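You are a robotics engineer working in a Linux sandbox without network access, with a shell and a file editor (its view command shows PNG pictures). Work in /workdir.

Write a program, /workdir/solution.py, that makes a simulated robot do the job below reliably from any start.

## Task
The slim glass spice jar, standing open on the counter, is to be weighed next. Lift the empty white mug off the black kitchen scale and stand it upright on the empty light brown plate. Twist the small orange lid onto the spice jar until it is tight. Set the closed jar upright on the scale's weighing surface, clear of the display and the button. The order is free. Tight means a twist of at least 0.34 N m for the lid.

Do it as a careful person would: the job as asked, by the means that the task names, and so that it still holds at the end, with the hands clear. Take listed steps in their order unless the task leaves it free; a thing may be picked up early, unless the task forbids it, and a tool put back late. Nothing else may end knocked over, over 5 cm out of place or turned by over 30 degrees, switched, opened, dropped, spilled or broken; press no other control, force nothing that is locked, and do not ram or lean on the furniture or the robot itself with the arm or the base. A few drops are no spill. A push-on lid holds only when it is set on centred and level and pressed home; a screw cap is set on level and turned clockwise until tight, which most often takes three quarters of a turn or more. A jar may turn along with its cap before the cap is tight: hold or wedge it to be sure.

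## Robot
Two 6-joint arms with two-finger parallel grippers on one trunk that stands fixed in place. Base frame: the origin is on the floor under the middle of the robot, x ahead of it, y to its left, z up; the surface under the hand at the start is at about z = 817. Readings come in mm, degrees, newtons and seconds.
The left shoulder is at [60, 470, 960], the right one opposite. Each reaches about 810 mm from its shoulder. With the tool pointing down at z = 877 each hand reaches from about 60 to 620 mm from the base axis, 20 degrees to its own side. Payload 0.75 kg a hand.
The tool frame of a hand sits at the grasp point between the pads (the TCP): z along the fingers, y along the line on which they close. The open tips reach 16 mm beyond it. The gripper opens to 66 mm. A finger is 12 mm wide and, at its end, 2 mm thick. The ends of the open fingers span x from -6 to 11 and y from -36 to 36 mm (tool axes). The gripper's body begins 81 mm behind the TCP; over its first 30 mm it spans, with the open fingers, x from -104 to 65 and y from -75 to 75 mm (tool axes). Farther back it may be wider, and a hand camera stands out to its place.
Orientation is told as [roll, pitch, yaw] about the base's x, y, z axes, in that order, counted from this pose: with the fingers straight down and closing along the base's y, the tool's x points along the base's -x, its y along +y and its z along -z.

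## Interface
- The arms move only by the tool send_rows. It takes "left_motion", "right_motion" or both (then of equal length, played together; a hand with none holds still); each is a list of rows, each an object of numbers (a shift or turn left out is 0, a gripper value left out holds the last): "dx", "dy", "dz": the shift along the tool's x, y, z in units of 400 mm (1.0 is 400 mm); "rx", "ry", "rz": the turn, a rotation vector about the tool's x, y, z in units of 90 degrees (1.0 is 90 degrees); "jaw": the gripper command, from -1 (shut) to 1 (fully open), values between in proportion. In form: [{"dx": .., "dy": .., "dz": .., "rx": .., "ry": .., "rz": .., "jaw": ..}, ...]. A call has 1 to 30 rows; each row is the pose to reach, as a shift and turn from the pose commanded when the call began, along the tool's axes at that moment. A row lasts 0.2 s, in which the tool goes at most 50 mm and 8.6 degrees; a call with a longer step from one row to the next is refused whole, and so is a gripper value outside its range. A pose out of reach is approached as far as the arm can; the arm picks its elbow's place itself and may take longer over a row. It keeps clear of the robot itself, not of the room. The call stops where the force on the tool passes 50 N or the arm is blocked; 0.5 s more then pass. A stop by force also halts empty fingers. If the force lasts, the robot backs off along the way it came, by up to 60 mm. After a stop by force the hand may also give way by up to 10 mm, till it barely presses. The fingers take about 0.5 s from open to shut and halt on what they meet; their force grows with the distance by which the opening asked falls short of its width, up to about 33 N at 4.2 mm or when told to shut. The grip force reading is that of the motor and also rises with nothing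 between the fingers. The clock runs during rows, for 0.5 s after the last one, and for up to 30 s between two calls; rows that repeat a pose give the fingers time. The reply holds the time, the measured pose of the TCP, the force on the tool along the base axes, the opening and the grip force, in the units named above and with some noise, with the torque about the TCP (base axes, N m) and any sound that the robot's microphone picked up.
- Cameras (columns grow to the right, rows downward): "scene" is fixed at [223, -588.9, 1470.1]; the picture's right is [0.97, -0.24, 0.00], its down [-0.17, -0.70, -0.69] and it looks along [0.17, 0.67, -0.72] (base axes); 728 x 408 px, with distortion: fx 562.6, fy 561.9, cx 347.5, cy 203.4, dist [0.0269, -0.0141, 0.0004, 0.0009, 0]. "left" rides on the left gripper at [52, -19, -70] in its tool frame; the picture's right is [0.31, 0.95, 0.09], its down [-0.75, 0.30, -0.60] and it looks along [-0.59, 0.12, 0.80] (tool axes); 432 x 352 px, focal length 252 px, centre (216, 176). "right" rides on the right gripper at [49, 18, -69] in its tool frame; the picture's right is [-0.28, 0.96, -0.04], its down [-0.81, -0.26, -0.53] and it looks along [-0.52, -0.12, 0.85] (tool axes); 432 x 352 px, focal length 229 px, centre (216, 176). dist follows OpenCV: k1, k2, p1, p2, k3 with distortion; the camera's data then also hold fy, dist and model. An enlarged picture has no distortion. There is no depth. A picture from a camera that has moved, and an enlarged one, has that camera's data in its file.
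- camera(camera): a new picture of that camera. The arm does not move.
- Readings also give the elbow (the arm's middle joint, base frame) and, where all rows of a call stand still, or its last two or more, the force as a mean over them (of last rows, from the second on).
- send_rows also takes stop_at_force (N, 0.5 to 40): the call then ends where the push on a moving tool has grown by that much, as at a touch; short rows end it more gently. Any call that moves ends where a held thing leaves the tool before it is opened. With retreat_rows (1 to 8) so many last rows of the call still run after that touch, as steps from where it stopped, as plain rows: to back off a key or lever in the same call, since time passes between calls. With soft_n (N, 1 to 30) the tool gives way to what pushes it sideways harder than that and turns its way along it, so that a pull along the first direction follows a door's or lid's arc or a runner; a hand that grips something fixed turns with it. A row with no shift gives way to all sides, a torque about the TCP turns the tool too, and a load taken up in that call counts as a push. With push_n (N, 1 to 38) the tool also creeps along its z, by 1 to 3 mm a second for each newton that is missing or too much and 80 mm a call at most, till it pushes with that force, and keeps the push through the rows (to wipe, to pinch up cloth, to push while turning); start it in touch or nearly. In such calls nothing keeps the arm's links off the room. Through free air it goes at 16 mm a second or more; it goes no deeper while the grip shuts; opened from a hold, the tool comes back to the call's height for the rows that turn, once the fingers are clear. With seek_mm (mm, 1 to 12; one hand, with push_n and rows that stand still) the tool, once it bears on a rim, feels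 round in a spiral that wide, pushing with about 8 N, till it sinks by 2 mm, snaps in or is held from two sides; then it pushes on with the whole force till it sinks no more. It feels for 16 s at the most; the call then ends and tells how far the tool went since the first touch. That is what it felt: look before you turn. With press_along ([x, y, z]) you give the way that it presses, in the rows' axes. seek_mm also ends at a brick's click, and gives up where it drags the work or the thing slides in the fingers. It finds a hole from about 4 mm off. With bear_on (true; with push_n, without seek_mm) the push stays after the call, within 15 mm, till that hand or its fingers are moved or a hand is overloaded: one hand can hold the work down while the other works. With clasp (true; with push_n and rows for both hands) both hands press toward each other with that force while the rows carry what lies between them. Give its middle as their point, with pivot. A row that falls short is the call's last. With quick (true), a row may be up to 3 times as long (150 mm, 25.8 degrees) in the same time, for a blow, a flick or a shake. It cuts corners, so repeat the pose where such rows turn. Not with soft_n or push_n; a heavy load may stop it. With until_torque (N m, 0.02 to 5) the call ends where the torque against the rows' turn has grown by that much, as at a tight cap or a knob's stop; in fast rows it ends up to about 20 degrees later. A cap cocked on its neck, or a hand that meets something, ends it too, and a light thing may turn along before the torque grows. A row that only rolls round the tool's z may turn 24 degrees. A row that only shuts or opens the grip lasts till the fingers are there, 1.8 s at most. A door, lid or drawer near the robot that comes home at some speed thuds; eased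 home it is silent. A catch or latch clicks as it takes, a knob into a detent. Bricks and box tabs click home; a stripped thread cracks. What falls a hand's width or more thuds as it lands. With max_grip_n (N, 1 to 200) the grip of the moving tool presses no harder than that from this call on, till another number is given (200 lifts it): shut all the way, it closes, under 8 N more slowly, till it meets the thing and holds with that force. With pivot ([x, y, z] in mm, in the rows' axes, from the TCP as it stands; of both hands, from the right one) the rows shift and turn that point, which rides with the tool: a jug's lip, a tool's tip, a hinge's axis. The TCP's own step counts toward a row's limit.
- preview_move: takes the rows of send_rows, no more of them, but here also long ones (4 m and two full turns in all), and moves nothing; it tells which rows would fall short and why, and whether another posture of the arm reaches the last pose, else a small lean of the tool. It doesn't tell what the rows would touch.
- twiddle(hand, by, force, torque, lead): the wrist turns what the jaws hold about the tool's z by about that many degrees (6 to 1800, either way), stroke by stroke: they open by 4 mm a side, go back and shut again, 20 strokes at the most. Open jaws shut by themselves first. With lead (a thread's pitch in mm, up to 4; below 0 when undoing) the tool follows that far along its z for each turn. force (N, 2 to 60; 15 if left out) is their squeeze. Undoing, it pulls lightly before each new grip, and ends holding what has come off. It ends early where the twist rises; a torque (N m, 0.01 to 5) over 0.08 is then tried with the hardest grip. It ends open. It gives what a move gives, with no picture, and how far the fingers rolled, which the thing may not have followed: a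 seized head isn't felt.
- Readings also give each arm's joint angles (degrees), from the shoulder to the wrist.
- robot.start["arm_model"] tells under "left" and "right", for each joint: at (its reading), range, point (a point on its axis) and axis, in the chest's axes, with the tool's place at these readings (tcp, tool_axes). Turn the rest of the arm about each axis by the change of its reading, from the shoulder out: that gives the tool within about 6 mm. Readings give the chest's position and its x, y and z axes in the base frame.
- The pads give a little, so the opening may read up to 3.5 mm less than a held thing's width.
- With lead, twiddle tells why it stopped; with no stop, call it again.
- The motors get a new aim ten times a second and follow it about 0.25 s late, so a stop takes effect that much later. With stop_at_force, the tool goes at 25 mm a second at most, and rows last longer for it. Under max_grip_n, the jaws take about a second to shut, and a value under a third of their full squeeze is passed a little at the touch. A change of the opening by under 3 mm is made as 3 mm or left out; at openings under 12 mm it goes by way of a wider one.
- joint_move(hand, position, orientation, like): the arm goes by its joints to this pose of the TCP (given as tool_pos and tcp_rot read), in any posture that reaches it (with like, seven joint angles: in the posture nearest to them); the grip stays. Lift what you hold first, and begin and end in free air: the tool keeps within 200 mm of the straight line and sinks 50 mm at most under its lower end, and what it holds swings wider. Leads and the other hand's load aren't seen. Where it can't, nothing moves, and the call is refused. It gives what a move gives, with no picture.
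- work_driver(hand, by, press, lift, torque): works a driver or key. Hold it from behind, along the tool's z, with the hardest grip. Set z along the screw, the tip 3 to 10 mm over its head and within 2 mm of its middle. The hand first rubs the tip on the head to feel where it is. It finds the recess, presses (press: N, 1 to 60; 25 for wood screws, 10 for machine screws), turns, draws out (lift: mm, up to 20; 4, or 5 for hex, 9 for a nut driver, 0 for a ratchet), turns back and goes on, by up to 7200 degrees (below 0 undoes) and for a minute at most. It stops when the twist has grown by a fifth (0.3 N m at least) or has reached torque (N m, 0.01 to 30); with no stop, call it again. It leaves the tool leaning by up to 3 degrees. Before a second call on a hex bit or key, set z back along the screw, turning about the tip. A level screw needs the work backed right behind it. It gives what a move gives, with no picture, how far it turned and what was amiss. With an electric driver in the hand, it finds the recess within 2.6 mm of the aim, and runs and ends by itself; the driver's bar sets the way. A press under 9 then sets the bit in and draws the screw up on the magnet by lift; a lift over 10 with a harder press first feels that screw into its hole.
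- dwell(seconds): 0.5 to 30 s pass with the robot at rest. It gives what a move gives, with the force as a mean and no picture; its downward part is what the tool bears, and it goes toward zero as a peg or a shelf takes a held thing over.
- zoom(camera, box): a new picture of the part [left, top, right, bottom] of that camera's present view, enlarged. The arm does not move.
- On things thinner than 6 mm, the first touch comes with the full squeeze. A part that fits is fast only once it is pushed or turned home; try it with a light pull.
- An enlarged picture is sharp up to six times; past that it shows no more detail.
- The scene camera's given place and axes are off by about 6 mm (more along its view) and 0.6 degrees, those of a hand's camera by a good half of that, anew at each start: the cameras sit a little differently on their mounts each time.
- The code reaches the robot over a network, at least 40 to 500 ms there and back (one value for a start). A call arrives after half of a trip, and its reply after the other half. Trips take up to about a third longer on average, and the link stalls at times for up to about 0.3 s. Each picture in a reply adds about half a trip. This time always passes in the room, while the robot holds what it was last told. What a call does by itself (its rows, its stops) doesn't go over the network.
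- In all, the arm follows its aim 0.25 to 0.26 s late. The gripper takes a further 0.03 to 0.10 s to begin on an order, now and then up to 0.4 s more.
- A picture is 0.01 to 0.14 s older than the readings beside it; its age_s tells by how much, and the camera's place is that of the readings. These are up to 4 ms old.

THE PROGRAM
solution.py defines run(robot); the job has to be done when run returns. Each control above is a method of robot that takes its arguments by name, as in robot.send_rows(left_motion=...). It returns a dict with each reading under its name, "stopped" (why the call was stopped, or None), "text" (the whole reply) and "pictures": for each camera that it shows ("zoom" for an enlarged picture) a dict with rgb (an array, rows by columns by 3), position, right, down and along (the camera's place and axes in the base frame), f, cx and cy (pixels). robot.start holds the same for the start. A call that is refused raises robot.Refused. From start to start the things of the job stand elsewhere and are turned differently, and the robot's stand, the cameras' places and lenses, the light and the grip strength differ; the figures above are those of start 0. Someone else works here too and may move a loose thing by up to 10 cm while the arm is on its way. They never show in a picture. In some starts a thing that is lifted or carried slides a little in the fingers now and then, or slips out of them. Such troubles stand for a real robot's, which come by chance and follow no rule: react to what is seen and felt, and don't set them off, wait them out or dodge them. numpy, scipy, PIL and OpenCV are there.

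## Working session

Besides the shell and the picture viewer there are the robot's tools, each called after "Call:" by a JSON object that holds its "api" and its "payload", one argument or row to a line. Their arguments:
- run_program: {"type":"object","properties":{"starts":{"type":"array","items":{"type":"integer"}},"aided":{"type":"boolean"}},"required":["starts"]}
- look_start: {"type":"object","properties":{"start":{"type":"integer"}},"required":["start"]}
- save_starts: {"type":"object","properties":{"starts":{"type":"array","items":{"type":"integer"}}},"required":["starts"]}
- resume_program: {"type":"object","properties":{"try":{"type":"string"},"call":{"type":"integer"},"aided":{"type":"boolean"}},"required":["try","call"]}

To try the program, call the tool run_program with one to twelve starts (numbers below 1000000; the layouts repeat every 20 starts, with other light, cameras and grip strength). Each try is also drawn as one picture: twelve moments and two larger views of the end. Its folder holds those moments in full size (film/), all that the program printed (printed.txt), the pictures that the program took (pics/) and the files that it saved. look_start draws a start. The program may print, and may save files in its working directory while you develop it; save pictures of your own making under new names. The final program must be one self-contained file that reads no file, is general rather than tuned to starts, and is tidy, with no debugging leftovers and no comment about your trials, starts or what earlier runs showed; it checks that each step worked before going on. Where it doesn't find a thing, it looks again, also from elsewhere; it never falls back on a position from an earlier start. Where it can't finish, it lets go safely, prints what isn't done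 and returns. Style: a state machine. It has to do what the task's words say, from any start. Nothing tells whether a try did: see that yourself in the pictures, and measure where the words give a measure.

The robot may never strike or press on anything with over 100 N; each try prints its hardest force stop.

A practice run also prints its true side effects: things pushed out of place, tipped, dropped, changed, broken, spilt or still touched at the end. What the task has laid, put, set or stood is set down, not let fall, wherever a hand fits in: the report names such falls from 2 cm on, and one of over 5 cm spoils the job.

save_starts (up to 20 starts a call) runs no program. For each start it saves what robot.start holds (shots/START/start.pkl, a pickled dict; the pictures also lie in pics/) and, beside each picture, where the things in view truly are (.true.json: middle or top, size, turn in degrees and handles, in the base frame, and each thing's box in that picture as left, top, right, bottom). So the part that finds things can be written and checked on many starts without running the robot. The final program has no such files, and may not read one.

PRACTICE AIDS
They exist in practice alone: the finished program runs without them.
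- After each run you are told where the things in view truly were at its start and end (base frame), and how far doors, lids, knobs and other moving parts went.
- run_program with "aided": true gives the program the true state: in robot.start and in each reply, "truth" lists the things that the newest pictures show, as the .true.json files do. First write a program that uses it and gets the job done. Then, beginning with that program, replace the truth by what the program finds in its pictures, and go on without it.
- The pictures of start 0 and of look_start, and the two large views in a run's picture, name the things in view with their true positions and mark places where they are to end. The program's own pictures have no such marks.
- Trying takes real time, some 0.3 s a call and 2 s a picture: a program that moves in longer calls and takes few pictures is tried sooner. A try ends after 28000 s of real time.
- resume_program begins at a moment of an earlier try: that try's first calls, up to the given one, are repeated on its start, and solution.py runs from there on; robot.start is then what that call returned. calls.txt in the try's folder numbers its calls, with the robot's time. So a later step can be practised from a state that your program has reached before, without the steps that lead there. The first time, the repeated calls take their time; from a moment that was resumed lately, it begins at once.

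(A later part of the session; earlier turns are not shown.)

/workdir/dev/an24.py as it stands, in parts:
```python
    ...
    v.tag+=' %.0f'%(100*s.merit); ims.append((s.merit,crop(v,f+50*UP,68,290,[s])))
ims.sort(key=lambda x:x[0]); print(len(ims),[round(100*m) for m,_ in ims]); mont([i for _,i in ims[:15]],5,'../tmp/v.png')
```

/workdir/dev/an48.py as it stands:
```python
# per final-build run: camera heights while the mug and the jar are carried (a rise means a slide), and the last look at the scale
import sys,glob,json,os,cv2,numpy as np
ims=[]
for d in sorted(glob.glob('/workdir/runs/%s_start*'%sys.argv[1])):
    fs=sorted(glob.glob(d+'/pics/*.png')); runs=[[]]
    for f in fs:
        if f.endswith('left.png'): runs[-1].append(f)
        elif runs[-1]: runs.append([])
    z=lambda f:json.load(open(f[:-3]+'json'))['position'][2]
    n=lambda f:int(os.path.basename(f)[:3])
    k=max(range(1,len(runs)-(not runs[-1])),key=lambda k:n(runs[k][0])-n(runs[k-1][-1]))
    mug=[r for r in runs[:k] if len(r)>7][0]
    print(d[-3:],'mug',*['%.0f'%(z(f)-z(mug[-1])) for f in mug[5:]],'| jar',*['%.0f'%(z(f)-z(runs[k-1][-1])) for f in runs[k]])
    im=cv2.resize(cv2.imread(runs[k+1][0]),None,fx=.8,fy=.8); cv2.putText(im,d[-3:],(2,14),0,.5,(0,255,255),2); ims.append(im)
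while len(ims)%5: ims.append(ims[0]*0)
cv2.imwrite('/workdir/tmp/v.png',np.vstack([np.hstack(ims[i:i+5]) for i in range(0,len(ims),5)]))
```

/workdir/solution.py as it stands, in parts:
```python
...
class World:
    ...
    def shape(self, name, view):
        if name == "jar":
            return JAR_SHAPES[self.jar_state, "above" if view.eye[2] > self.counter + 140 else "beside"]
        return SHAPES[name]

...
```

View /workdir/tmp/v.png

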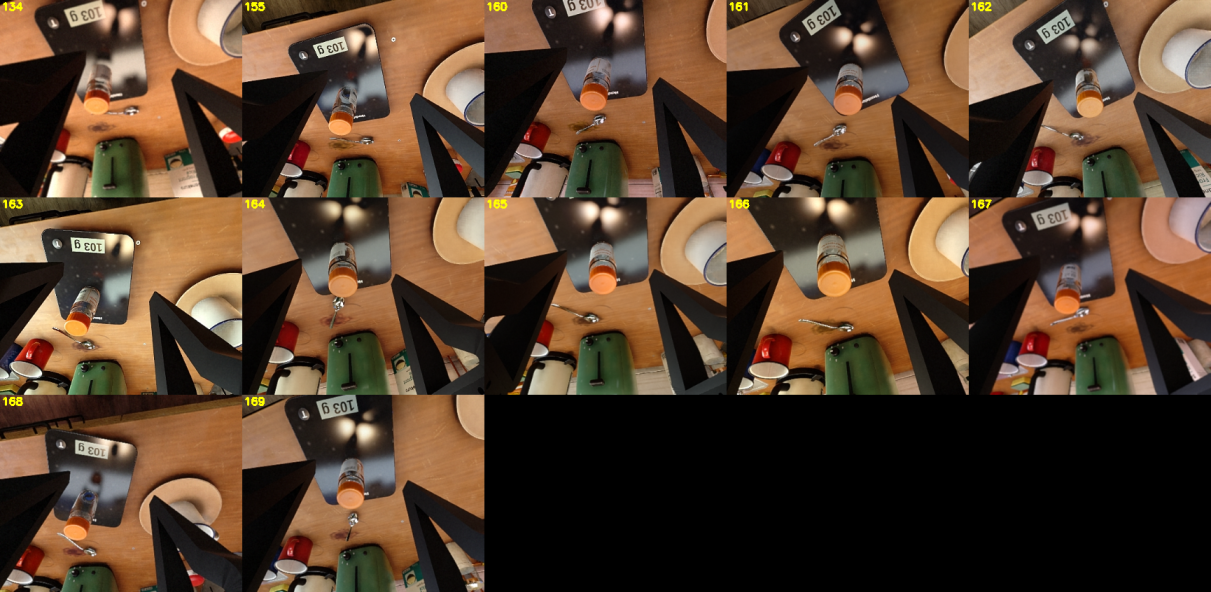

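Call:
{"api": "run_program", "payload": {
  "starts": [170,171,172,173,174,175,176,177,178,179]
}}

```text
start 170: the program ran to its end; ended at 288 s after 231 calls; force stops 0; side effects: none; picture: runs/039_start170/film.png
truly, at the start (base frame, mm): enamel mug middle [450.0, 85.0, 878.0], turned 87.0 degrees; plate top [408.0, 315.0, 829.0], turned -149.0 degrees; spice jar middle [342.0, -67.0, 870.0], turned -127.0 degrees; kitchen scale pan top [450.0, 70.0, 838.0], turned -93.0 degrees; kitchen scale tare button middle [343.0, 20.0, 839.0], slid to -0.0 (shut 0.0, open 2.0); kitchen scale middle [432.0, 71.0, 829.0], turned -93.0 degrees; plate middle [408.0, 315.0, 832.0], turned -149.0 degrees; lid middle [521.0, -152.0, 829.0], turned 55.0 degrees; teaspoon middle [600.0, 39.0, 827.0], turned 117.0 degrees; enamel mug middle [639.0, -156.0, 860.0], turned 154.0 degrees; enamel mug middle [653.0, -280.0, 860.0], turned -136.0 degrees; toaster browning dial middle [716.0, -20.0, 858.0], turned to 100.0 degrees (shut 0.0, open 250.0); spoon middle [467.0, -138.0, 610.0], turned -175.0 degrees; utensil drawer middle [538.0, -94.0, 636.0], slid to 0.0 (shut 0.0, open 380.0); toaster cancel button middle [715.0, 40.0, 858.0], slid to -0.0 (shut 0.0, open 2.0)
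truly, at the end (base frame, mm): enamel mug middle [418.0, 329.0, 869.0], turned 85.0 degrees; spice jar middle [455.0, 66.0, 888.0], turned -128.0 degrees; kitchen scale pan top [450.0, 70.0, 838.0], turned -93.0 degrees; plate middle [408.0, 315.0, 832.0], turned -149.0 degrees; dish brush middle [396.0, -605.0, 840.0], turned 98.0 degrees; lid middle [455.0, 66.0, 933.0], turned 160.0 degrees; kitchen scale middle [432.0, 71.0, 829.0], turned -93.0 degrees; kitchen scale tare button middle [343.0, 20.0, 839.0], slid to -0.0 (shut 0.0, open 2.0); measuring jug middle [595.0, 556.0, 893.0], turned -134.0 degrees
truly, parts that move: kitchen scale tare button slides from 0 (shut) to 2 (open) mm: -0 at the start, -0 to -0 on the way, -0 at the end; toaster browning dial turns from 0 (shut) to 250 (open) degrees: 100 at the start, 100 to 100 on the way, 100 at the end; utensil drawer slides from 0 (shut) to 380 (open) mm: 0 at the start, 0 to 0 on the way, 0 at the end; toaster cancel button slides from 0 (shut) to 2 (open) mm: -0 at the start, -0 to -0 on the way, -0 at the end; kettle switch turns from 0 (shut) to 14 (open) degrees: 0 at the start, 0 to 0 on the way, 0 at the end; timer dial turns from 0 (shut) to 355 (open) degrees: 0 at the start, 0 to 0 on the way, 0 at the end; toaster lever slides from 0 (shut) to 76 (open) mm: -0 at the start, -0 to -0 on the way, -0 at the end
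The lid is tight: it bore 0.69 N m after 278 degrees.
The job is done.

start 171: the program ran to its end; ended at 277 s after 235 calls; force stops 0; side effects: none; picture: runs/039_start171/film.png
truly, at the start (base frame, mm): enamel mug middle [475.0, -1.0, 886.0], turned 88.0 degrees; plate top [524.0, 223.0, 837.0], turned 93.0 degrees; spice jar middle [365.0, -150.0, 878.0], turned 104.0 degrees; kitchen scale pan top [474.0, -16.0, 846.0], turned -92.0 degrees; kitchen scale tare button middle [369.0, -68.0, 847.0], slid to -0.0 (shut 0.0, open 2.0); kitchen scale middle [456.0, -16.0, 837.0], turned -92.0 degrees; plate middle [524.0, 223.0, 840.0], turned 93.0 degrees; lid middle [552.0, -210.0, 837.0], turned 62.0 degrees; enamel mug middle [664.0, -246.0, 868.0], turned 148.0 degrees; teaspoon middle [672.0, -42.0, 835.0], turned 59.0 degrees; enamel mug middle [663.0, -371.0, 868.0], turned -142.0 degrees; dish brush middle [381.0, -622.0, 848.0], turned 100.0 degrees
truly, at the end (base frame, mm): enamel mug middle [528.0, 237.0, 877.0], turned 89.0 degrees; plate top [524.0, 223.0, 837.0], turned 93.0 degrees; spice jar middle [475.0, -19.0, 896.0], turned 103.0 degrees; kitchen scale pan top [474.0, -16.0, 846.0], turned -92.0 degrees; dish brush middle [381.0, -622.0, 848.0], turned 100.0 degrees; plate middle [524.0, 223.0, 840.0], turned 93.0 degrees; lid middle [475.0, -19.0, 941.0], turned 167.0 degrees; kitchen scale middle [456.0, -16.0, 837.0], turned -92.0 degrees
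truly, parts that move: kitchen scale tare button slides from 0 (shut) to 2 (open) mm: -0 at the start, -0 to -0 on the way, -0 at the end; toaster browning dial turns from 0 (shut) to 250 (open) degrees: 100 at the start, 100 to 100 on the way, 100 at the end; toaster cancel button slides from 0 (shut) to 2 (open) mm: -0 at the start, -0 to -0 on the way, -0 at the end; utensil drawer slides from 0 (shut) to 380 (open) mm: 0 at the start, 0 to 0 on the way, 0 at the end; toaster lever slides from 0 (shut) to 76 (open) mm: -0 at the start, -0 to -0 on the way, -0 at the end; timer dial turns from 0 (shut) to 355 (open) degrees: 0 at the start, 0 to 0 on the way, 0 at the end; kettle switch turns from 0 (shut) to 14 (open) degrees: 0 at the start, 0 to 0 on the way, 0 at the end
The lid is tight: it bore 0.80 N m after 279 degrees.
The job is done.

start 172: the program ran to its end; ended at 331 s after 210 calls; force stops 0; side effects: none; picture: runs/039_start172/film.png
truly, at the start (base frame, mm): enamel mug middle [419.0, 74.0, 874.0], turned 98.0 degrees; plate top [359.0, 332.0, 825.0], turned -132.0 degrees; spice jar middle [405.0, -68.0, 866.0], turned -30.0 degrees; kitchen scale tare button middle [326.0, -10.0, 836.0], slid to -0.0 (shut 0.0, open 2.0); plate middle [359.0, 332.0, 828.0], turned -132.0 degrees; kitchen scale middle [404.0, 56.0, 825.0], turned -82.0 degrees; lid middle [520.0, -89.0, 825.0], turned 152.0 degrees; teaspoon middle [583.0, -2.0, 824.0], turned 106.0 degrees; enamel mug middle [635.0, -145.0, 856.0], turned 157.0 degrees; enamel mug middle [655.0, -269.0, 856.0], turned -133.0 degrees; toaster cancel button middle [702.0, 54.0, 854.0], slid to -0.0 (shut 0.0, open 2.0); measuring jug middle [553.0, 569.0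, 889.0], turned -18.0 degrees; toaster browning dial middle [706.0, -6.0, 854.0], turned to 100.0 degrees (shut 0.0, open 250.0); utensil drawer middle [532.0, -88.0, 633.0], slid to 0.0 (shut 0.0, open 380.0); timer dial middle [744.0, 366.0, 864.0], turned to 0.0 degrees (shut 0.0, open 355.0)
truly, at the end (base frame, mm): enamel mug middle [359.0, 340.0, 865.0], turned 101.0 degrees; spice jar middle [425.0, 51.0, 884.0], turned -41.0 degrees; kitchen scale pan top [422.0, 59.0, 834.0], turned -82.0 degrees; plate middle [359.0, 333.0, 828.0], turned -132.0 degrees; dish brush middle [410.0, -619.0, 836.0], turned 91.0 degrees; lid middle [425.0, 51.0, 929.0], turned -14.0 degrees; kitchen scale middle [404.0, 56.0, 825.0], turned -82.0 degrees; kitchen scale tare button middle [326.0, -10.0, 836.0], slid to -0.0 (shut 0.0, open 2.0); measuring jug middle [553.0, 569.0, 889.0], turned -18.0 degrees
truly, parts that move: kitchen scale tare button slides from 0 (shut) to 2 (open) mm: -0 at the start, -0 to -0 on the way, -0 at the end; toaster cancel button slides from 0 (shut) to 2 (open) mm: -0 at the start, -0 to -0 on the way, -0 at the end; toaster browning dial turns from 0 (shut) to 250 (open) degrees: 100 at the start, 100 to 100 on the way, 100 at the end; utensil drawer slides from 0 (shut) to 380 (open) mm: 0 at the start, 0 to 0 on the way, 0 at the end; timer dial turns from 0 (shut) to 355 (open) degrees: 0 at the start, 0 to 0 on the way, 0 at the end; kettle switch turns from 0 (shut) to 14 (open) degrees: 0 at the start, 0 to 0 on the way, 0 at the end; toaster lever slides from 0 (shut) to 76 (open) mm: -0 at the start, -0 to -0 on the way, -0 at the end
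The lid is tight: it bore 0.64 N m after 284 degrees.
The job is done.

start 173: the program ran to its end; ended at 267 s after 231 calls; force stops 0; side effects: none; picture: runs/039_start173/film.png
truly, at the start (base frame, mm): enamel mug middle [466.0, 47.0, 888.0], turned 75.0 degrees; plate top [500.0, 259.0, 839.0], turned 79.0 degrees; spice jar middle [364.0, -116.0, 880.0], turned -159.0 degrees; lid middle [452.0, -133.0, 839.0], turned 92.0 degrees; kitchen scale tare button middle [347.0, 7.0, 849.0], slid to -0.0 (shut 0.0, open 2.0); kitchen scale middle [445.0, 37.0, 839.0], turned -105.0 degrees; teaspoon middle [613.0, -76.0, 837.0], turned 108.0 degrees; enamel mug middle [629.0, -224.0, 870.0], turned 149.0 degrees; plate middle [500.0, 259.0, 842.0], turned 79.0 degrees; enamel mug middle [631.0, -349.0, 870.0], turned -141.0 degrees; toaster browning dial middle [719.0, -96.0, 868.0], turned to 100.0 degrees (shut 0.0, open 250.0); utensil drawer middle [535.0, -153.0, 646.0], slid to 0.0 (shut 0.0, open 380.0)
truly, at the end (base frame, mm): enamel mug middle [499.0, 272.0, 879.0], turned 79.0 degrees; plate top [500.0, 259.0, 839.0], turned 79.0 degrees; spice jar middle [461.0, 30.0, 898.0], turned -169.0 degrees; kitchen scale pan top [462.0, 32.0, 848.0], turned -105.0 degrees; dish brush middle [353.0, -654.0, 850.0], turned 102.0 degrees; plate middle [500.0, 259.0, 842.0], turned 79.0 degrees; lid middle [461.0, 30.0, 942.0], turned -142.0 degrees; kitchen scale tare button middle [347.0, 7.0, 849.0], slid to -0.0 (shut 0.0, open 2.0); kitchen scale middle [445.0, 37.0, 839.0], turned -105.0 degrees
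truly, parts that move: kitchen scale tare button slides from 0 (shut) to 2 (open) mm: -0 at the start, -0 to -0 on the way, -0 at the end; toaster browning dial turns from 0 (shut) to 250 (open) degrees: 100 at the start, 100 to 100 on the way, 100 at the end; utensil drawer slides from 0 (shut) to 380 (open) mm: 0 at the start, 0 to 0 on the way, 0 at the end; toaster cancel button slides from 0 (shut) to 2 (open) mm: -0 at the start, -0 to -0 on the way, -0 at the end; toaster lever slides from 0 (shut) to 76 (open) mm: -0 at the start, -0 to -0 on the way, -0 at the end; kettle switch turns from 0 (shut) to 14 (open) degrees: 0 at the start, 0 to 0 on the way, 0 at the end; kettle lid turns from 0 (shut) to 82 (open) degrees: -0 at the start, -0 to -0 on the way, -0 at the end; timer dial turns from 0 (shut) to 355 (open) degrees: 0 at the start, 0 to 0 on the way, 0 at the end
The lid is tight: it bore 0.79 N m after 290 degrees.
The job is done.

start 174: the program ran to its end; ended at 312 s after 225 calls; force stops 0; side effects: none; picture: runs/039_start174/film.png
truly, at the start (base frame, mm): enamel mug middle [408.0, -35.0, 887.0], turned 85.0 degrees; plate top [366.0, 180.0, 838.0], turned 79.0 degrees; spice jar middle [278.0, -186.0, 879.0], turned -40.0 degrees; kitchen scale pan top [407.0, -50.0, 847.0], turned -95.0 degrees; kitchen scale tare button middle [298.0, -95.0, 849.0], slid to -0.0 (shut 0.0, open 2.0); kitchen scale middle [389.0, -49.0, 838.0], turned -95.0 degrees; lid middle [444.0, -256.0, 838.0], turned 55.0 degrees; enamel mug middle [576.0, -413.0, 869.0], turned -143.0 degrees; plate middle [366.0, 180.0, 841.0], turned 79.0 degrees; enamel mug middle [577.0, -288.0, 869.0], turned 147.0 degrees; teaspoon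 middle [548.0, -79.0, 837.0], turned 79.0 degrees; toaster browning dial middle [669.0, -162.0, 867.0], turned to 100.0 degrees (shut 0.0, open 250.0); kettle middle [789.0, -377.0, 943.0], turned 177.0 degrees; kettle switch middle [770.0, -280.0, 867.0], turned to 0.0 degrees (shut 0.0, open 14.0)
truly, at the end (base frame, mm): enamel mug middle [372.0, 193.0, 878.0], turned 88.0 degrees; plate top [366.0, 180.0, 838.0], turned 79.0 degrees; spice jar middle [411.0, -54.0, 897.0], turned -49.0 degrees; kitchen scale pan top [407.0, -50.0, 847.0], turned -95.0 degrees; dish brush middle [296.0, -680.0, 849.0], turned 104.0 degrees; plate middle [366.0, 180.0, 841.0], turned 79.0 degrees; measuring jug middle [592.0, 435.0, 902.0], turned -124.0 degrees; flask cup middle [431.0, 393.0, 676.0], turned -43.0 degrees; enamel mug middle [576.0, -413.0, 869.0], turned -143.0 degrees; lid middle [411.0, -54.0, 942.0], turned 152.0 degrees
truly, parts that move: kitchen scale tare button slides from 0 (shut) to 2 (open) mm: -0 at the start, -0 to -0 on the way, -0 at the end; toaster browning dial turns from 0 (shut) to 250 (open) degrees: 100 at the start, 100 to 100 on the way, 100 at the end; kettle switch turns from 0 (shut) to 14 (open) degrees: 0 at the start, 0 to 0 on the way, 0 at the end; toaster cancel button slides from 0 (shut) to 2 (open) mm: -0 at the start, -0 to -0 on the way, -0 at the end; toaster lever slides from 0 (shut) to 76 (open) mm: -0 at the start, -0 to -0 on the way, -0 at the end; utensil drawer slides from 0 (shut) to 380 (open) mm: 0 at the start, 0 to 0 on the way, 0 at the end; timer dial turns from 0 (shut) to 355 (open) degrees: 0 at the start, 0 to 0 on the way, 0 at the end; right hob knob turns from 0 (shut) to 175 (open) degrees: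 0 at the start, 0 to 0 on the way, 0 at the end
The lid is tight: it bore 0.60 N m after 290 degrees.
The job is done.

start 175: the program ran to its end; ended at 307 s after 207 calls; force stops 0; side effects: none; picture: runs/039_start175/film.png
truly, at the start (base frame, mm): enamel mug middle [478.0, -5.0, 887.0], turned 90.0 degrees; plate top [526.0, 235.0, 838.0], turned 13.0 degrees; spice jar middle [349.0, -147.0, 879.0], turned 119.0 degrees; kitchen scale tare button middle [374.0, -74.0, 848.0], slid to -0.0 (shut 0.0, open 2.0); kitchen scale middle [460.0, -20.0, 838.0], turned -90.0 degrees; plate middle [526.0, 235.0, 841.0], turned 13.0 degrees; lid middle [445.0, -191.0, 838.0], turned 83.0 degrees; teaspoon middle [651.0, -69.0, 836.0], turned 76.0 degrees; toaster cancel button middle [743.0, -69.0, 867.0], slid to -0.0 (shut 0.0, open 2.0); enamel mug middle [639.0, -252.0, 869.0], turned 146.0 degrees
truly, at the end (base frame, mm): enamel mug middle [539.0, 248.0, 878.0], turned 87.0 degrees; plate top [530.0, 233.0, 838.0], turned 13.0 degrees; spice jar middle [478.0, -21.0, 897.0], turned 119.0 degrees; kitchen scale pan top [478.0, -20.0, 847.0], turned -90.0 degrees; dish brush middle [349.0, -690.0, 849.0], turned 85.0 degrees; plate middle [530.0, 233.0, 841.0], turned 13.0 degrees; lid middle [478.0, -21.0, 942.0], turned 158.0 degrees; measuring jug middle [639.0, 506.0, 902.0], turned -52.0 degrees
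truly, parts that move: kitchen scale tare button slides from 0 (shut) to 2 (open) mm: -0 at the start, -0 to -0 on the way, -0 at the end; toaster cancel button slides from 0 (shut) to 2 (open) mm: -0 at the start, -0 to -0 on the way, -0 at the end; toaster browning dial turns from 0 (shut) to 250 (open) degrees: 100 at the start, 100 to 100 on the way, 100 at the end; utensil drawer slides from 0 (shut) to 380 (open) mm: 0 at the start, 0 to 0 on the way, 0 at the end; toaster lever slides from 0 (shut) to 76 (open) mm: -0 at the start, -0 to -0 on the way, -0 at the end; kettle switch turns from 0 (shut) to 14 (open) degrees: 0 at the start, 0 to 0 on the way, 0 at the end; timer dial turns from 0 (shut) to 355 (open) degrees: 0 at the start, 0 to 0 on the way, 0 at the end
The lid is tight: it bore 0.70 N m after 283 degrees.
The job is done.

start 176: the program ran to its end; ended at 326 s after 229 calls; force stops 0; side effects: none; picture: runs/039_start176/film.png
truly, at the start (base frame, mm): enamel mug middle [448.0, -2.0, 878.0], turned 85.0 degrees; plate top [422.0, 193.0, 829.0], turned -76.0 degrees; spice jar middle [347.0, -152.0, 870.0], turned 86.0 degrees; lid middle [499.0, -267.0, 829.0], turned 64.0 degrees; plate middle [422.0, 193.0, 832.0], turned -76.0 degrees; kitchen scale middle [429.0, -16.0, 829.0], turned -95.0 degrees; kitchen scale tare button middle [338.0, -63.0, 839.0], slid to -0.0 (shut 0.0, open 2.0); enamel mug middle [607.0, -289.0, 860.0], turned 146.0 degrees; enamel mug middle [603.0, -414.0, 860.0], turned -144.0 degrees; teaspoon middle [622.0, -124.0, 827.0], turned 92.0 degrees; toaster browning dial middle [702.0, -165.0, 858.0], turned to 100.0 degrees (shut 0.0, open 250.0); toaster cancel button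 middle [710.0, -106.0, 858.0], slid to -0.0 (shut 0.0, open 2.0); kettle switch middle [800.0, -286.0, 858.0], turned to 0.0 degrees (shut 0.0, open 14.0); toaster lever middle [813.0, -143.0, 947.0], slid to -0.0 (shut 0.0, open 76.0); kettle middle [818.0, -384.0, 934.0], turned 176.0 degrees
truly, at the end (base frame, mm): enamel mug middle [429.0, 204.0, 869.0], turned 81.0 degrees; spice jar middle [447.0, -21.0, 888.0], turned 87.0 degrees; kitchen scale pan top [447.0, -17.0, 838.0], turned -95.0 degrees; dish brush middle [310.0, -737.0, 840.0], turned 88.0 degrees; plate middle [425.0, 191.0, 832.0], turned -76.0 degrees; lid middle [447.0, -21.0, 933.0], turned 169.0 degrees; kitchen scale middle [429.0, -16.0, 829.0], turned -95.0 degrees; kitchen scale tare button middle [338.0, -63.0, 839.0], slid to -0.0 (shut 0.0, open 2.0)
truly, parts that move: kitchen scale tare button slides from 0 (shut) to 2 (open) mm: -0 at the start, -0 to -0 on the way, -0 at the end; toaster browning dial turns from 0 (shut) to 250 (open) degrees: 100 at the start, 100 to 100 on the way, 100 at the end; toaster cancel button slides from 0 (shut) to 2 (open) mm: -0 at the start, -0 to -0 on the way, -0 at the end; kettle switch turns from 0 (shut) to 14 (open) degrees: 0 at the start, 0 to 0 on the way, 0 at the end; toaster lever slides from 0 (shut) to 76 (open) mm: -0 at the start, -0 to -0 on the way, -0 at the end; timer dial turns from 0 (shut) to 355 (open) degrees: 0 at the start, 0 to 0 on the way, 0 at the end; utensil drawer slides from 0 (shut) to 380 (open) mm: 0 at the start, 0 to 0 on the way, 0 at the end
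The lid is tight: it bore 0.71 N m after 280 degrees.
The job is done.

start 177: the program ran to its end; ended at 267 s after 194 calls; force stops 0; side effects: none; picture: runs/039_start177/film.png
truly, at the start (base frame, mm): enamel mug middle [422.0, 37.0, 881.0], turned 87.0 degrees; plate top [476.0, 295.0, 832.0], turned 97.0 degrees; spice jar middle [393.0, -100.0, 873.0], turned 177.0 degrees; kitchen scale tare button middle [315.0, -28.0, 842.0], slid to -0.0 (shut 0.0, open 2.0); kitchen scale middle [404.0, 23.0, 832.0], turned -93.0 degrees; lid middle [501.0, -141.0, 832.0], turned 148.0 degrees; plate middle [476.0, 295.0, 835.0], turned 97.0 degrees; enamel mug middle [620.0, -196.0, 863.0], turned 156.0 degrees; teaspoon middle [587.0, -61.0, 830.0], turned 96.0 degrees; enamel mug middle [637.0, -320.0, 863.0], turned -134.0 degrees
truly, at the end (base frame, mm): enamel mug middle [480.0, 308.0, 872.0], turned 85.0 degrees; spice jar middle [424.0, 20.0, 891.0], turned 177.0 degrees; kitchen scale pan top [422.0, 22.0, 841.0], turned -93.0 degrees; dish brush middle [389.0, -664.0, 843.0], turned 93.0 degrees; plate middle [476.0, 295.0, 835.0], turned 97.0 degrees; lid middle [424.0, 20.0, 935.0], turned -40.0 degrees; measuring jug middle [493.0, 558.0, 895.0], turned -119.0 degrees; kitchen scale middle [404.0, 23.0, 832.0], turned -93.0 degrees; kitchen scale tare button middle [315.0, -28.0, 842.0], slid to -0.0 (shut 0.0, open 2.0)
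truly, parts that move: kitchen scale tare button slides from 0 (shut) to 2 (open) mm: -0 at the start, -0 to -0 on the way, -0 at the end; toaster browning dial turns from 0 (shut) to 250 (open) degrees: 100 at the start, 100 to 100 on the way, 100 at the end; toaster cancel button slides from 0 (shut) to 2 (open) mm: -0 at the start, -0 to -0 on the way, -0 at the end; toaster lever slides from 0 (shut) to 76 (open) mm: -0 at the start, -0 to -0 on the way, -0 at the end; kettle switch turns from 0 (shut) to 14 (open) degrees: 0 at the start, 0 to 0 on the way, 0 at the end; utensil drawer slides from 0 (shut) to 380 (open) mm: 0 at the start, 0 to 0 on the way, 0 at the end; kettle lid turns from 0 (shut) to 82 (open) degrees: -0 at the start, -0 to -0 on the way, -0 at the end; timer dial turns from 0 (shut) to 355 (open) degrees: 0 at the start, 0 to 0 on the way, 0 at the end
The lid is tight: it bore 0.84 N m after 278 degrees.
The job is done.

start 178: the program ran to its end; ended at 309 s after 258 calls; force stops 0; side effects: none; picture: runs/039_start178/film.png
truly, at the start (base frame, mm): enamel mug middle [471.0, 19.0, 873.0], turned 89.0 degrees; plate top [538.0, 250.0, 824.0], turned -9.0 degrees; spice jar middle [428.0, -151.0, 865.0], turned 160.0 degrees; kitchen scale pan top [471.0, 4.0, 833.0], turned -91.0 degrees; lid middle [486.0, -203.0, 824.0], turned 137.0 degrees; kitchen scale tare button middle [366.0, -50.0, 834.0], slid to -0.0 (shut 0.0, open 2.0); kitchen scale middle [453.0, 4.0, 824.0], turned -91.0 degrees; plate middle [538.0, 250.0, 827.0], turned -9.0 degrees; teaspoon middle [645.0, -103.0, 822.0], turned 135.0 degrees; enamel mug middle [664.0, -242.0, 855.0], turned 147.0 degrees; enamel mug middle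 [661.0, -367.0, 855.0], turned -143.0 degrees; toaster browning dial middle [758.0, -117.0, 853.0], turned to 100.0 degrees (shut 0.0, open 250.0); utensil drawer middle [572.0, -167.0, 631.0], slid to 0.0 (shut 0.0, open 380.0); toaster cancel button middle [765.0, -58.0, 853.0], slid to -0.0 (shut 0.0, open 2.0)
truly, at the end (base frame, mm): enamel mug middle [538.0, 258.0, 864.0], turned 90.0 degrees; plate top [539.0, 250.0, 824.0], turned -9.0 degrees; spice jar middle [473.0, 2.0, 883.0], turned 138.0 degrees; kitchen scale pan top [471.0, 4.0, 833.0], turned -91.0 degrees; dish brush middle [388.0, -631.0, 835.0], turned 91.0 degrees; plate middle [539.0, 250.0, 827.0], turned -9.0 degrees; lid middle [473.0, 2.0, 928.0], turned -134.0 degrees; kitchen scale middle [453.0, 4.0, 824.0], turned -91.0 degrees; kitchen scale tare button middle [366.0, -50.0, 834.0], slid to -0.0 (shut 0.0, open 2.0)
truly, parts that move: kitchen scale tare button slides from 0 (shut) to 2 (open) mm: -0 at the start, -0 to -0 on the way, -0 at the end; toaster browning dial turns from 0 (shut) to 250 (open) degrees: 100 at the start, 100 to 100 on the way, 100 at the end; utensil drawer slides from 0 (shut) to 380 (open) mm: 0 at the start, 0 to 0 on the way, 0 at the end; toaster cancel button slides from 0 (shut) to 2 (open) mm: -0 at the start, -0 to -0 on the way, -0 at the end; toaster lever slides from 0 (shut) to 76 (open) mm: -0 at the start, -0 to -0 on the way, -0 at the end; kettle switch turns from 0 (shut) to 14 (open) degrees: 0 at the start, 0 to 0 on the way, 0 at the end; timer dial turns from 0 (shut) to 355 (open) degrees: 0 at the start, 0 to 0 on the way, 0 at the end
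The lid is tight: it bore 0.63 N m after 303 degrees.
The job is done.

start 179: the program ran to its end; ended at 248 s after 200 calls; force stops 0; side effects: none; picture: runs/039_start179/film.png
truly, at the start (base frame, mm): enamel mug middle [484.0, 37.0, 880.0], turned 81.0 degrees; plate top [568.0, 295.0, 830.0], turned -177.0 degrees; spice jar middle [402.0, -110.0, 872.0], turned 75.0 degrees; kitchen scale tare button middle [370.0, -16.0, 841.0], slid to -0.0 (shut 0.0, open 2.0); kitchen scale middle [464.0, 25.0, 831.0], turned -99.0 degrees; lid middle [485.0, -116.0, 831.0], turned 62.0 degrees; plate middle [568.0, 295.0, 833.0], turned -177.0 degrees
truly, at the end (base frame, mm): enamel mug middle [570.0, 307.0, 870.0], turned 83.0 degrees; plate top [571.0, 294.0, 830.0], turned -177.0 degrees; spice jar middle [489.0, 19.0, 890.0], turned 81.0 degrees; kitchen scale pan top [481.0, 22.0, 840.0], turned -99.0 degrees; dish brush middle [356.0, -605.0, 841.0], turned 90.0 degrees; plate middle [571.0, 294.0, 833.0], turned -177.0 degrees; lid middle [489.0, 19.0, 934.0], turned 178.0 degrees; kitchen scale tare button middle [370.0, -16.0, 841.0], slid to -0.0 (shut 0.0, open 2.0); kitchen scale middle [464.0, 25.0, 831.0], turned -99.0 degrees
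truly, parts that move: kitchen scale tare button slides from 0 (shut) to 2 (open) mm: -0 at the start, -0 to -0 on the way, -0 at the end; toaster browning dial turns from 0 (shut) to 250 (open) degrees: 100 at the start, 100 to 100 on the way, 100 at the end; toaster cancel button slides from 0 (shut) to 2 (open) mm: -0 at the start, -0 to -0 on the way, -0 at the end; utensil drawer slides from 0 (shut) to 380 (open) mm: 0 at the start, 0 to 0 on the way, 0 at the end; kettle switch turns from 0 (shut) to 14 (open) degrees: 0 at the start, 0 to 0 on the way, 0 at the end; toaster lever slides from 0 (shut) to 76 (open) mm: -0 at the start, -0 to -0 on the way, -0 at the end; timer dial turns from 0 (shut) to 355 (open) degrees: 0 at the start, 0 to 0 on the way, 0 at the end
The lid is tight: it bore 0.80 N m after 278 degrees.
The job is done.
```

```bash
cd /workdir/dev && export OMP_NUM_THREADS=1 && python an48.py 039 && python - <<'EOF'
import cv2,glob,os,numpy as np
top=cv2.imread('../tmp/v.png'); top=cv2.resize(top,(1200,int(top.shape[0]*1200/top.shape[1])),interpolation=cv2.INTER_AREA)
ims=[]
for s,what in((161,'mug'),(164,'mug'),(162,'jar')):
    fs=sorted(glob.glob(f'../runs/038_start{s}/pics/*.png')); runs=[[]]
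    for f in fs:
        if f.endswith('left.png'): runs[-1].append(f)
        elif runs[-1]: runs.append([])
    n=lambda f:int(os.path.basename(f)[:3])
    k=max(range(1,len(runs)-(not runs[-1])),key=lambda k:n(runs[k][0])-n(runs[k-1][-1]))
    mug=[r for r in runs[:k] if len(r)>7][0]
    for f in (mug[5],mug[-1]) if what=='mug' else (runs[k-1][-1],runs[k][-1]):
        im=cv2.resize(cv2.imread(f),(200,163),interpolation=cv2.INTER_AREA); cv2.putText(im,f'{s} {n(f)}',(2,12),0,.4,(0,255,255),1); ims.append(im)
cv2.imwrite('../tmp/v.png',np.vstack([top,np.hstack(ims)]))
EOF
cd .. && md5sum solution.py runs/039_start179/solution.py && grep -nE "trace\('|truth|open\(|pickle|TEST|imwrite|start [0-9]" solution.py; grep -n "^import\|^from\|print(" solution.py | cut -c1-110; grep -nE "^\s*# [A-Z].*\.$" solution.py
```

```text
170 mug -7 -2 2 1 1 1 1 1 1 0 | jar 30 29 30 30 34 31 30 31
171 mug 71 38 0 1 1 -1 -2 0 1 2 1 1 0 | jar 31 32 32 30 30 31 29 31
172 mug -22 -19 -19 0 0 1 1 1 2 0 0 0 0 | jar 29 59 58 59 60 71 72 71 72
173 mug 73 36 -9 -3 -2 -2 -1 -2 -1 -0 -1 -0 -0 0 | jar 31 30 30 32 30 30 30 32
174 mug 2 -4 -2 -1 -1 0 -0 1 -0 0 | jar 30 27 30 30 31 31 30 30
175 mug 68 35 -2 -4 -1 -1 0 -0 0 0 1 -0 -0 0 | jar 32 31 32 32 33 34 34 34
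176 mug -2 -1 -2 -2 4 2 1 1 0 | jar 31 29 30 31 32 30 30
177 mug -6 -3 -2 -2 -1 -2 -1 -1 -1 -1 0 | jar 27 28 28 29 29 30
178 mug 57 23 -23 -13 -14 -10 -0 4 3 3 3 2 3 3 2 3 0 | jar 32 32 33 36 35 36 36
179 mug -4 -1 -1 -0 0 -0 1 -0 -0 1 0 0 | jar 31 55 53 55 56 55 56 56 57
a3ffaf11d78b1181614c8de568249098  solution.py
a3ffaf11d78b1181614c8de568249098  runs/039_start179/solution.py
14:from contextlib import suppress
16:import cv2
17:import numpy as np
18:from scipy.linalg import block_diag
19:from scipy.spatial.transform import Rotation
1026:                print(f"{state.__name__}: {trouble}")
1029:        print("Not done: " + "; ".join(self.undone()) if self.undone() else "The job is done.")
1529:            print(f"The lid is tight: it bore {twist:.2f} N m after {self.turned:.0f} degrees.")
825:        # The label's edge and the shoulder can pass for the lid's two edges, but not for its colour.
1109:                # Glass can be too faint to show; the scale beside the jar then vouches for the camera.
1174:                # Hanging lower, it may have run against something, so it draws back as it rises.
```

View /workdir/tmp/v.png

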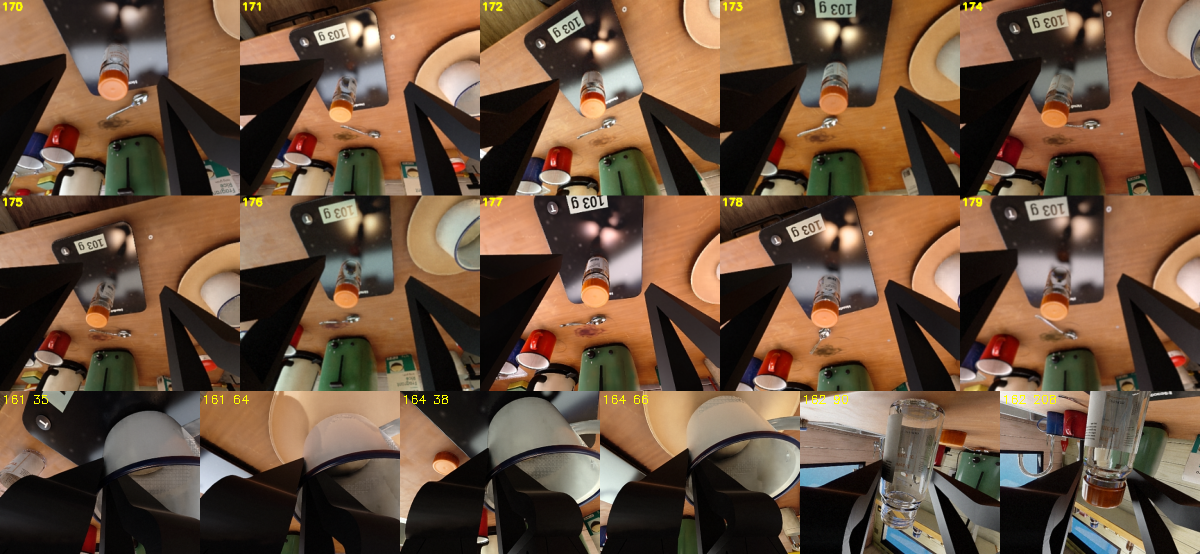

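```bash
cd /workdir/dev && python - <<'EOF'
import cv2,glob,os,numpy as np
ims=[]
for s,what,i in((172,'mug',5),(178,'mug',7),(172,'jar',0),(179,'jar',0)):
    fs=sorted(glob.glob(f'../runs/039_start{s}/pics/*.png')); runs=[[]]
    for f in fs:
        if f.endswith('left.png'): runs[-1].append(f)
        elif runs[-1]: runs.append([])
    n=lambda f:int(os.path.basename(f)[:3])
    k=max(range(1,len(runs)-(not runs[-1])),key=lambda k:n(runs[k][0])-n(runs[k-1][-1]))
    mug=[r for r in runs[:k] if len(r)>7][0]
    for f in (mug[i],mug[-1]) if what=='mug' else (runs[k-1][-1],runs[k][-1]):
        im=cv2.resize(cv2.imread(f),(240,195),interpolation=cv2.INTER_AREA); cv2.putText(im,f'{s} {n(f)}',(2,12),0,.4,(0,255,255),1); ims.append(im)
cv2.imwrite('../tmp/v.png',np.vstack([np.hstack(ims[:4]),np.hstack(ims[4:])]))
EOF
```

```text
(no output)
```

View /workdir/tmp/v.png

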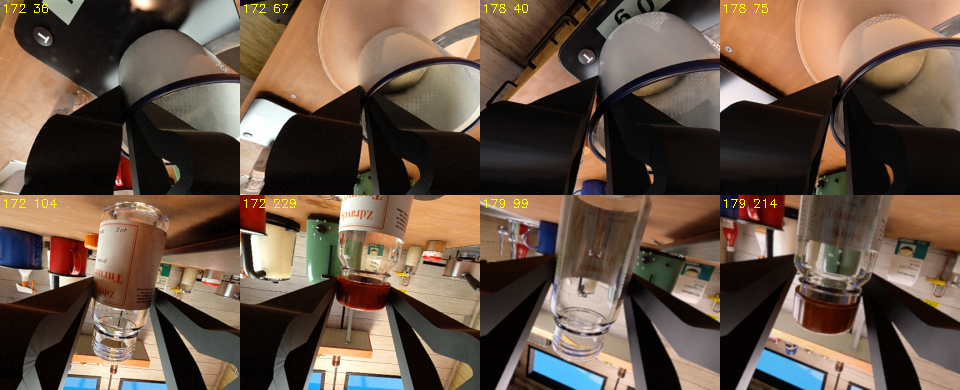

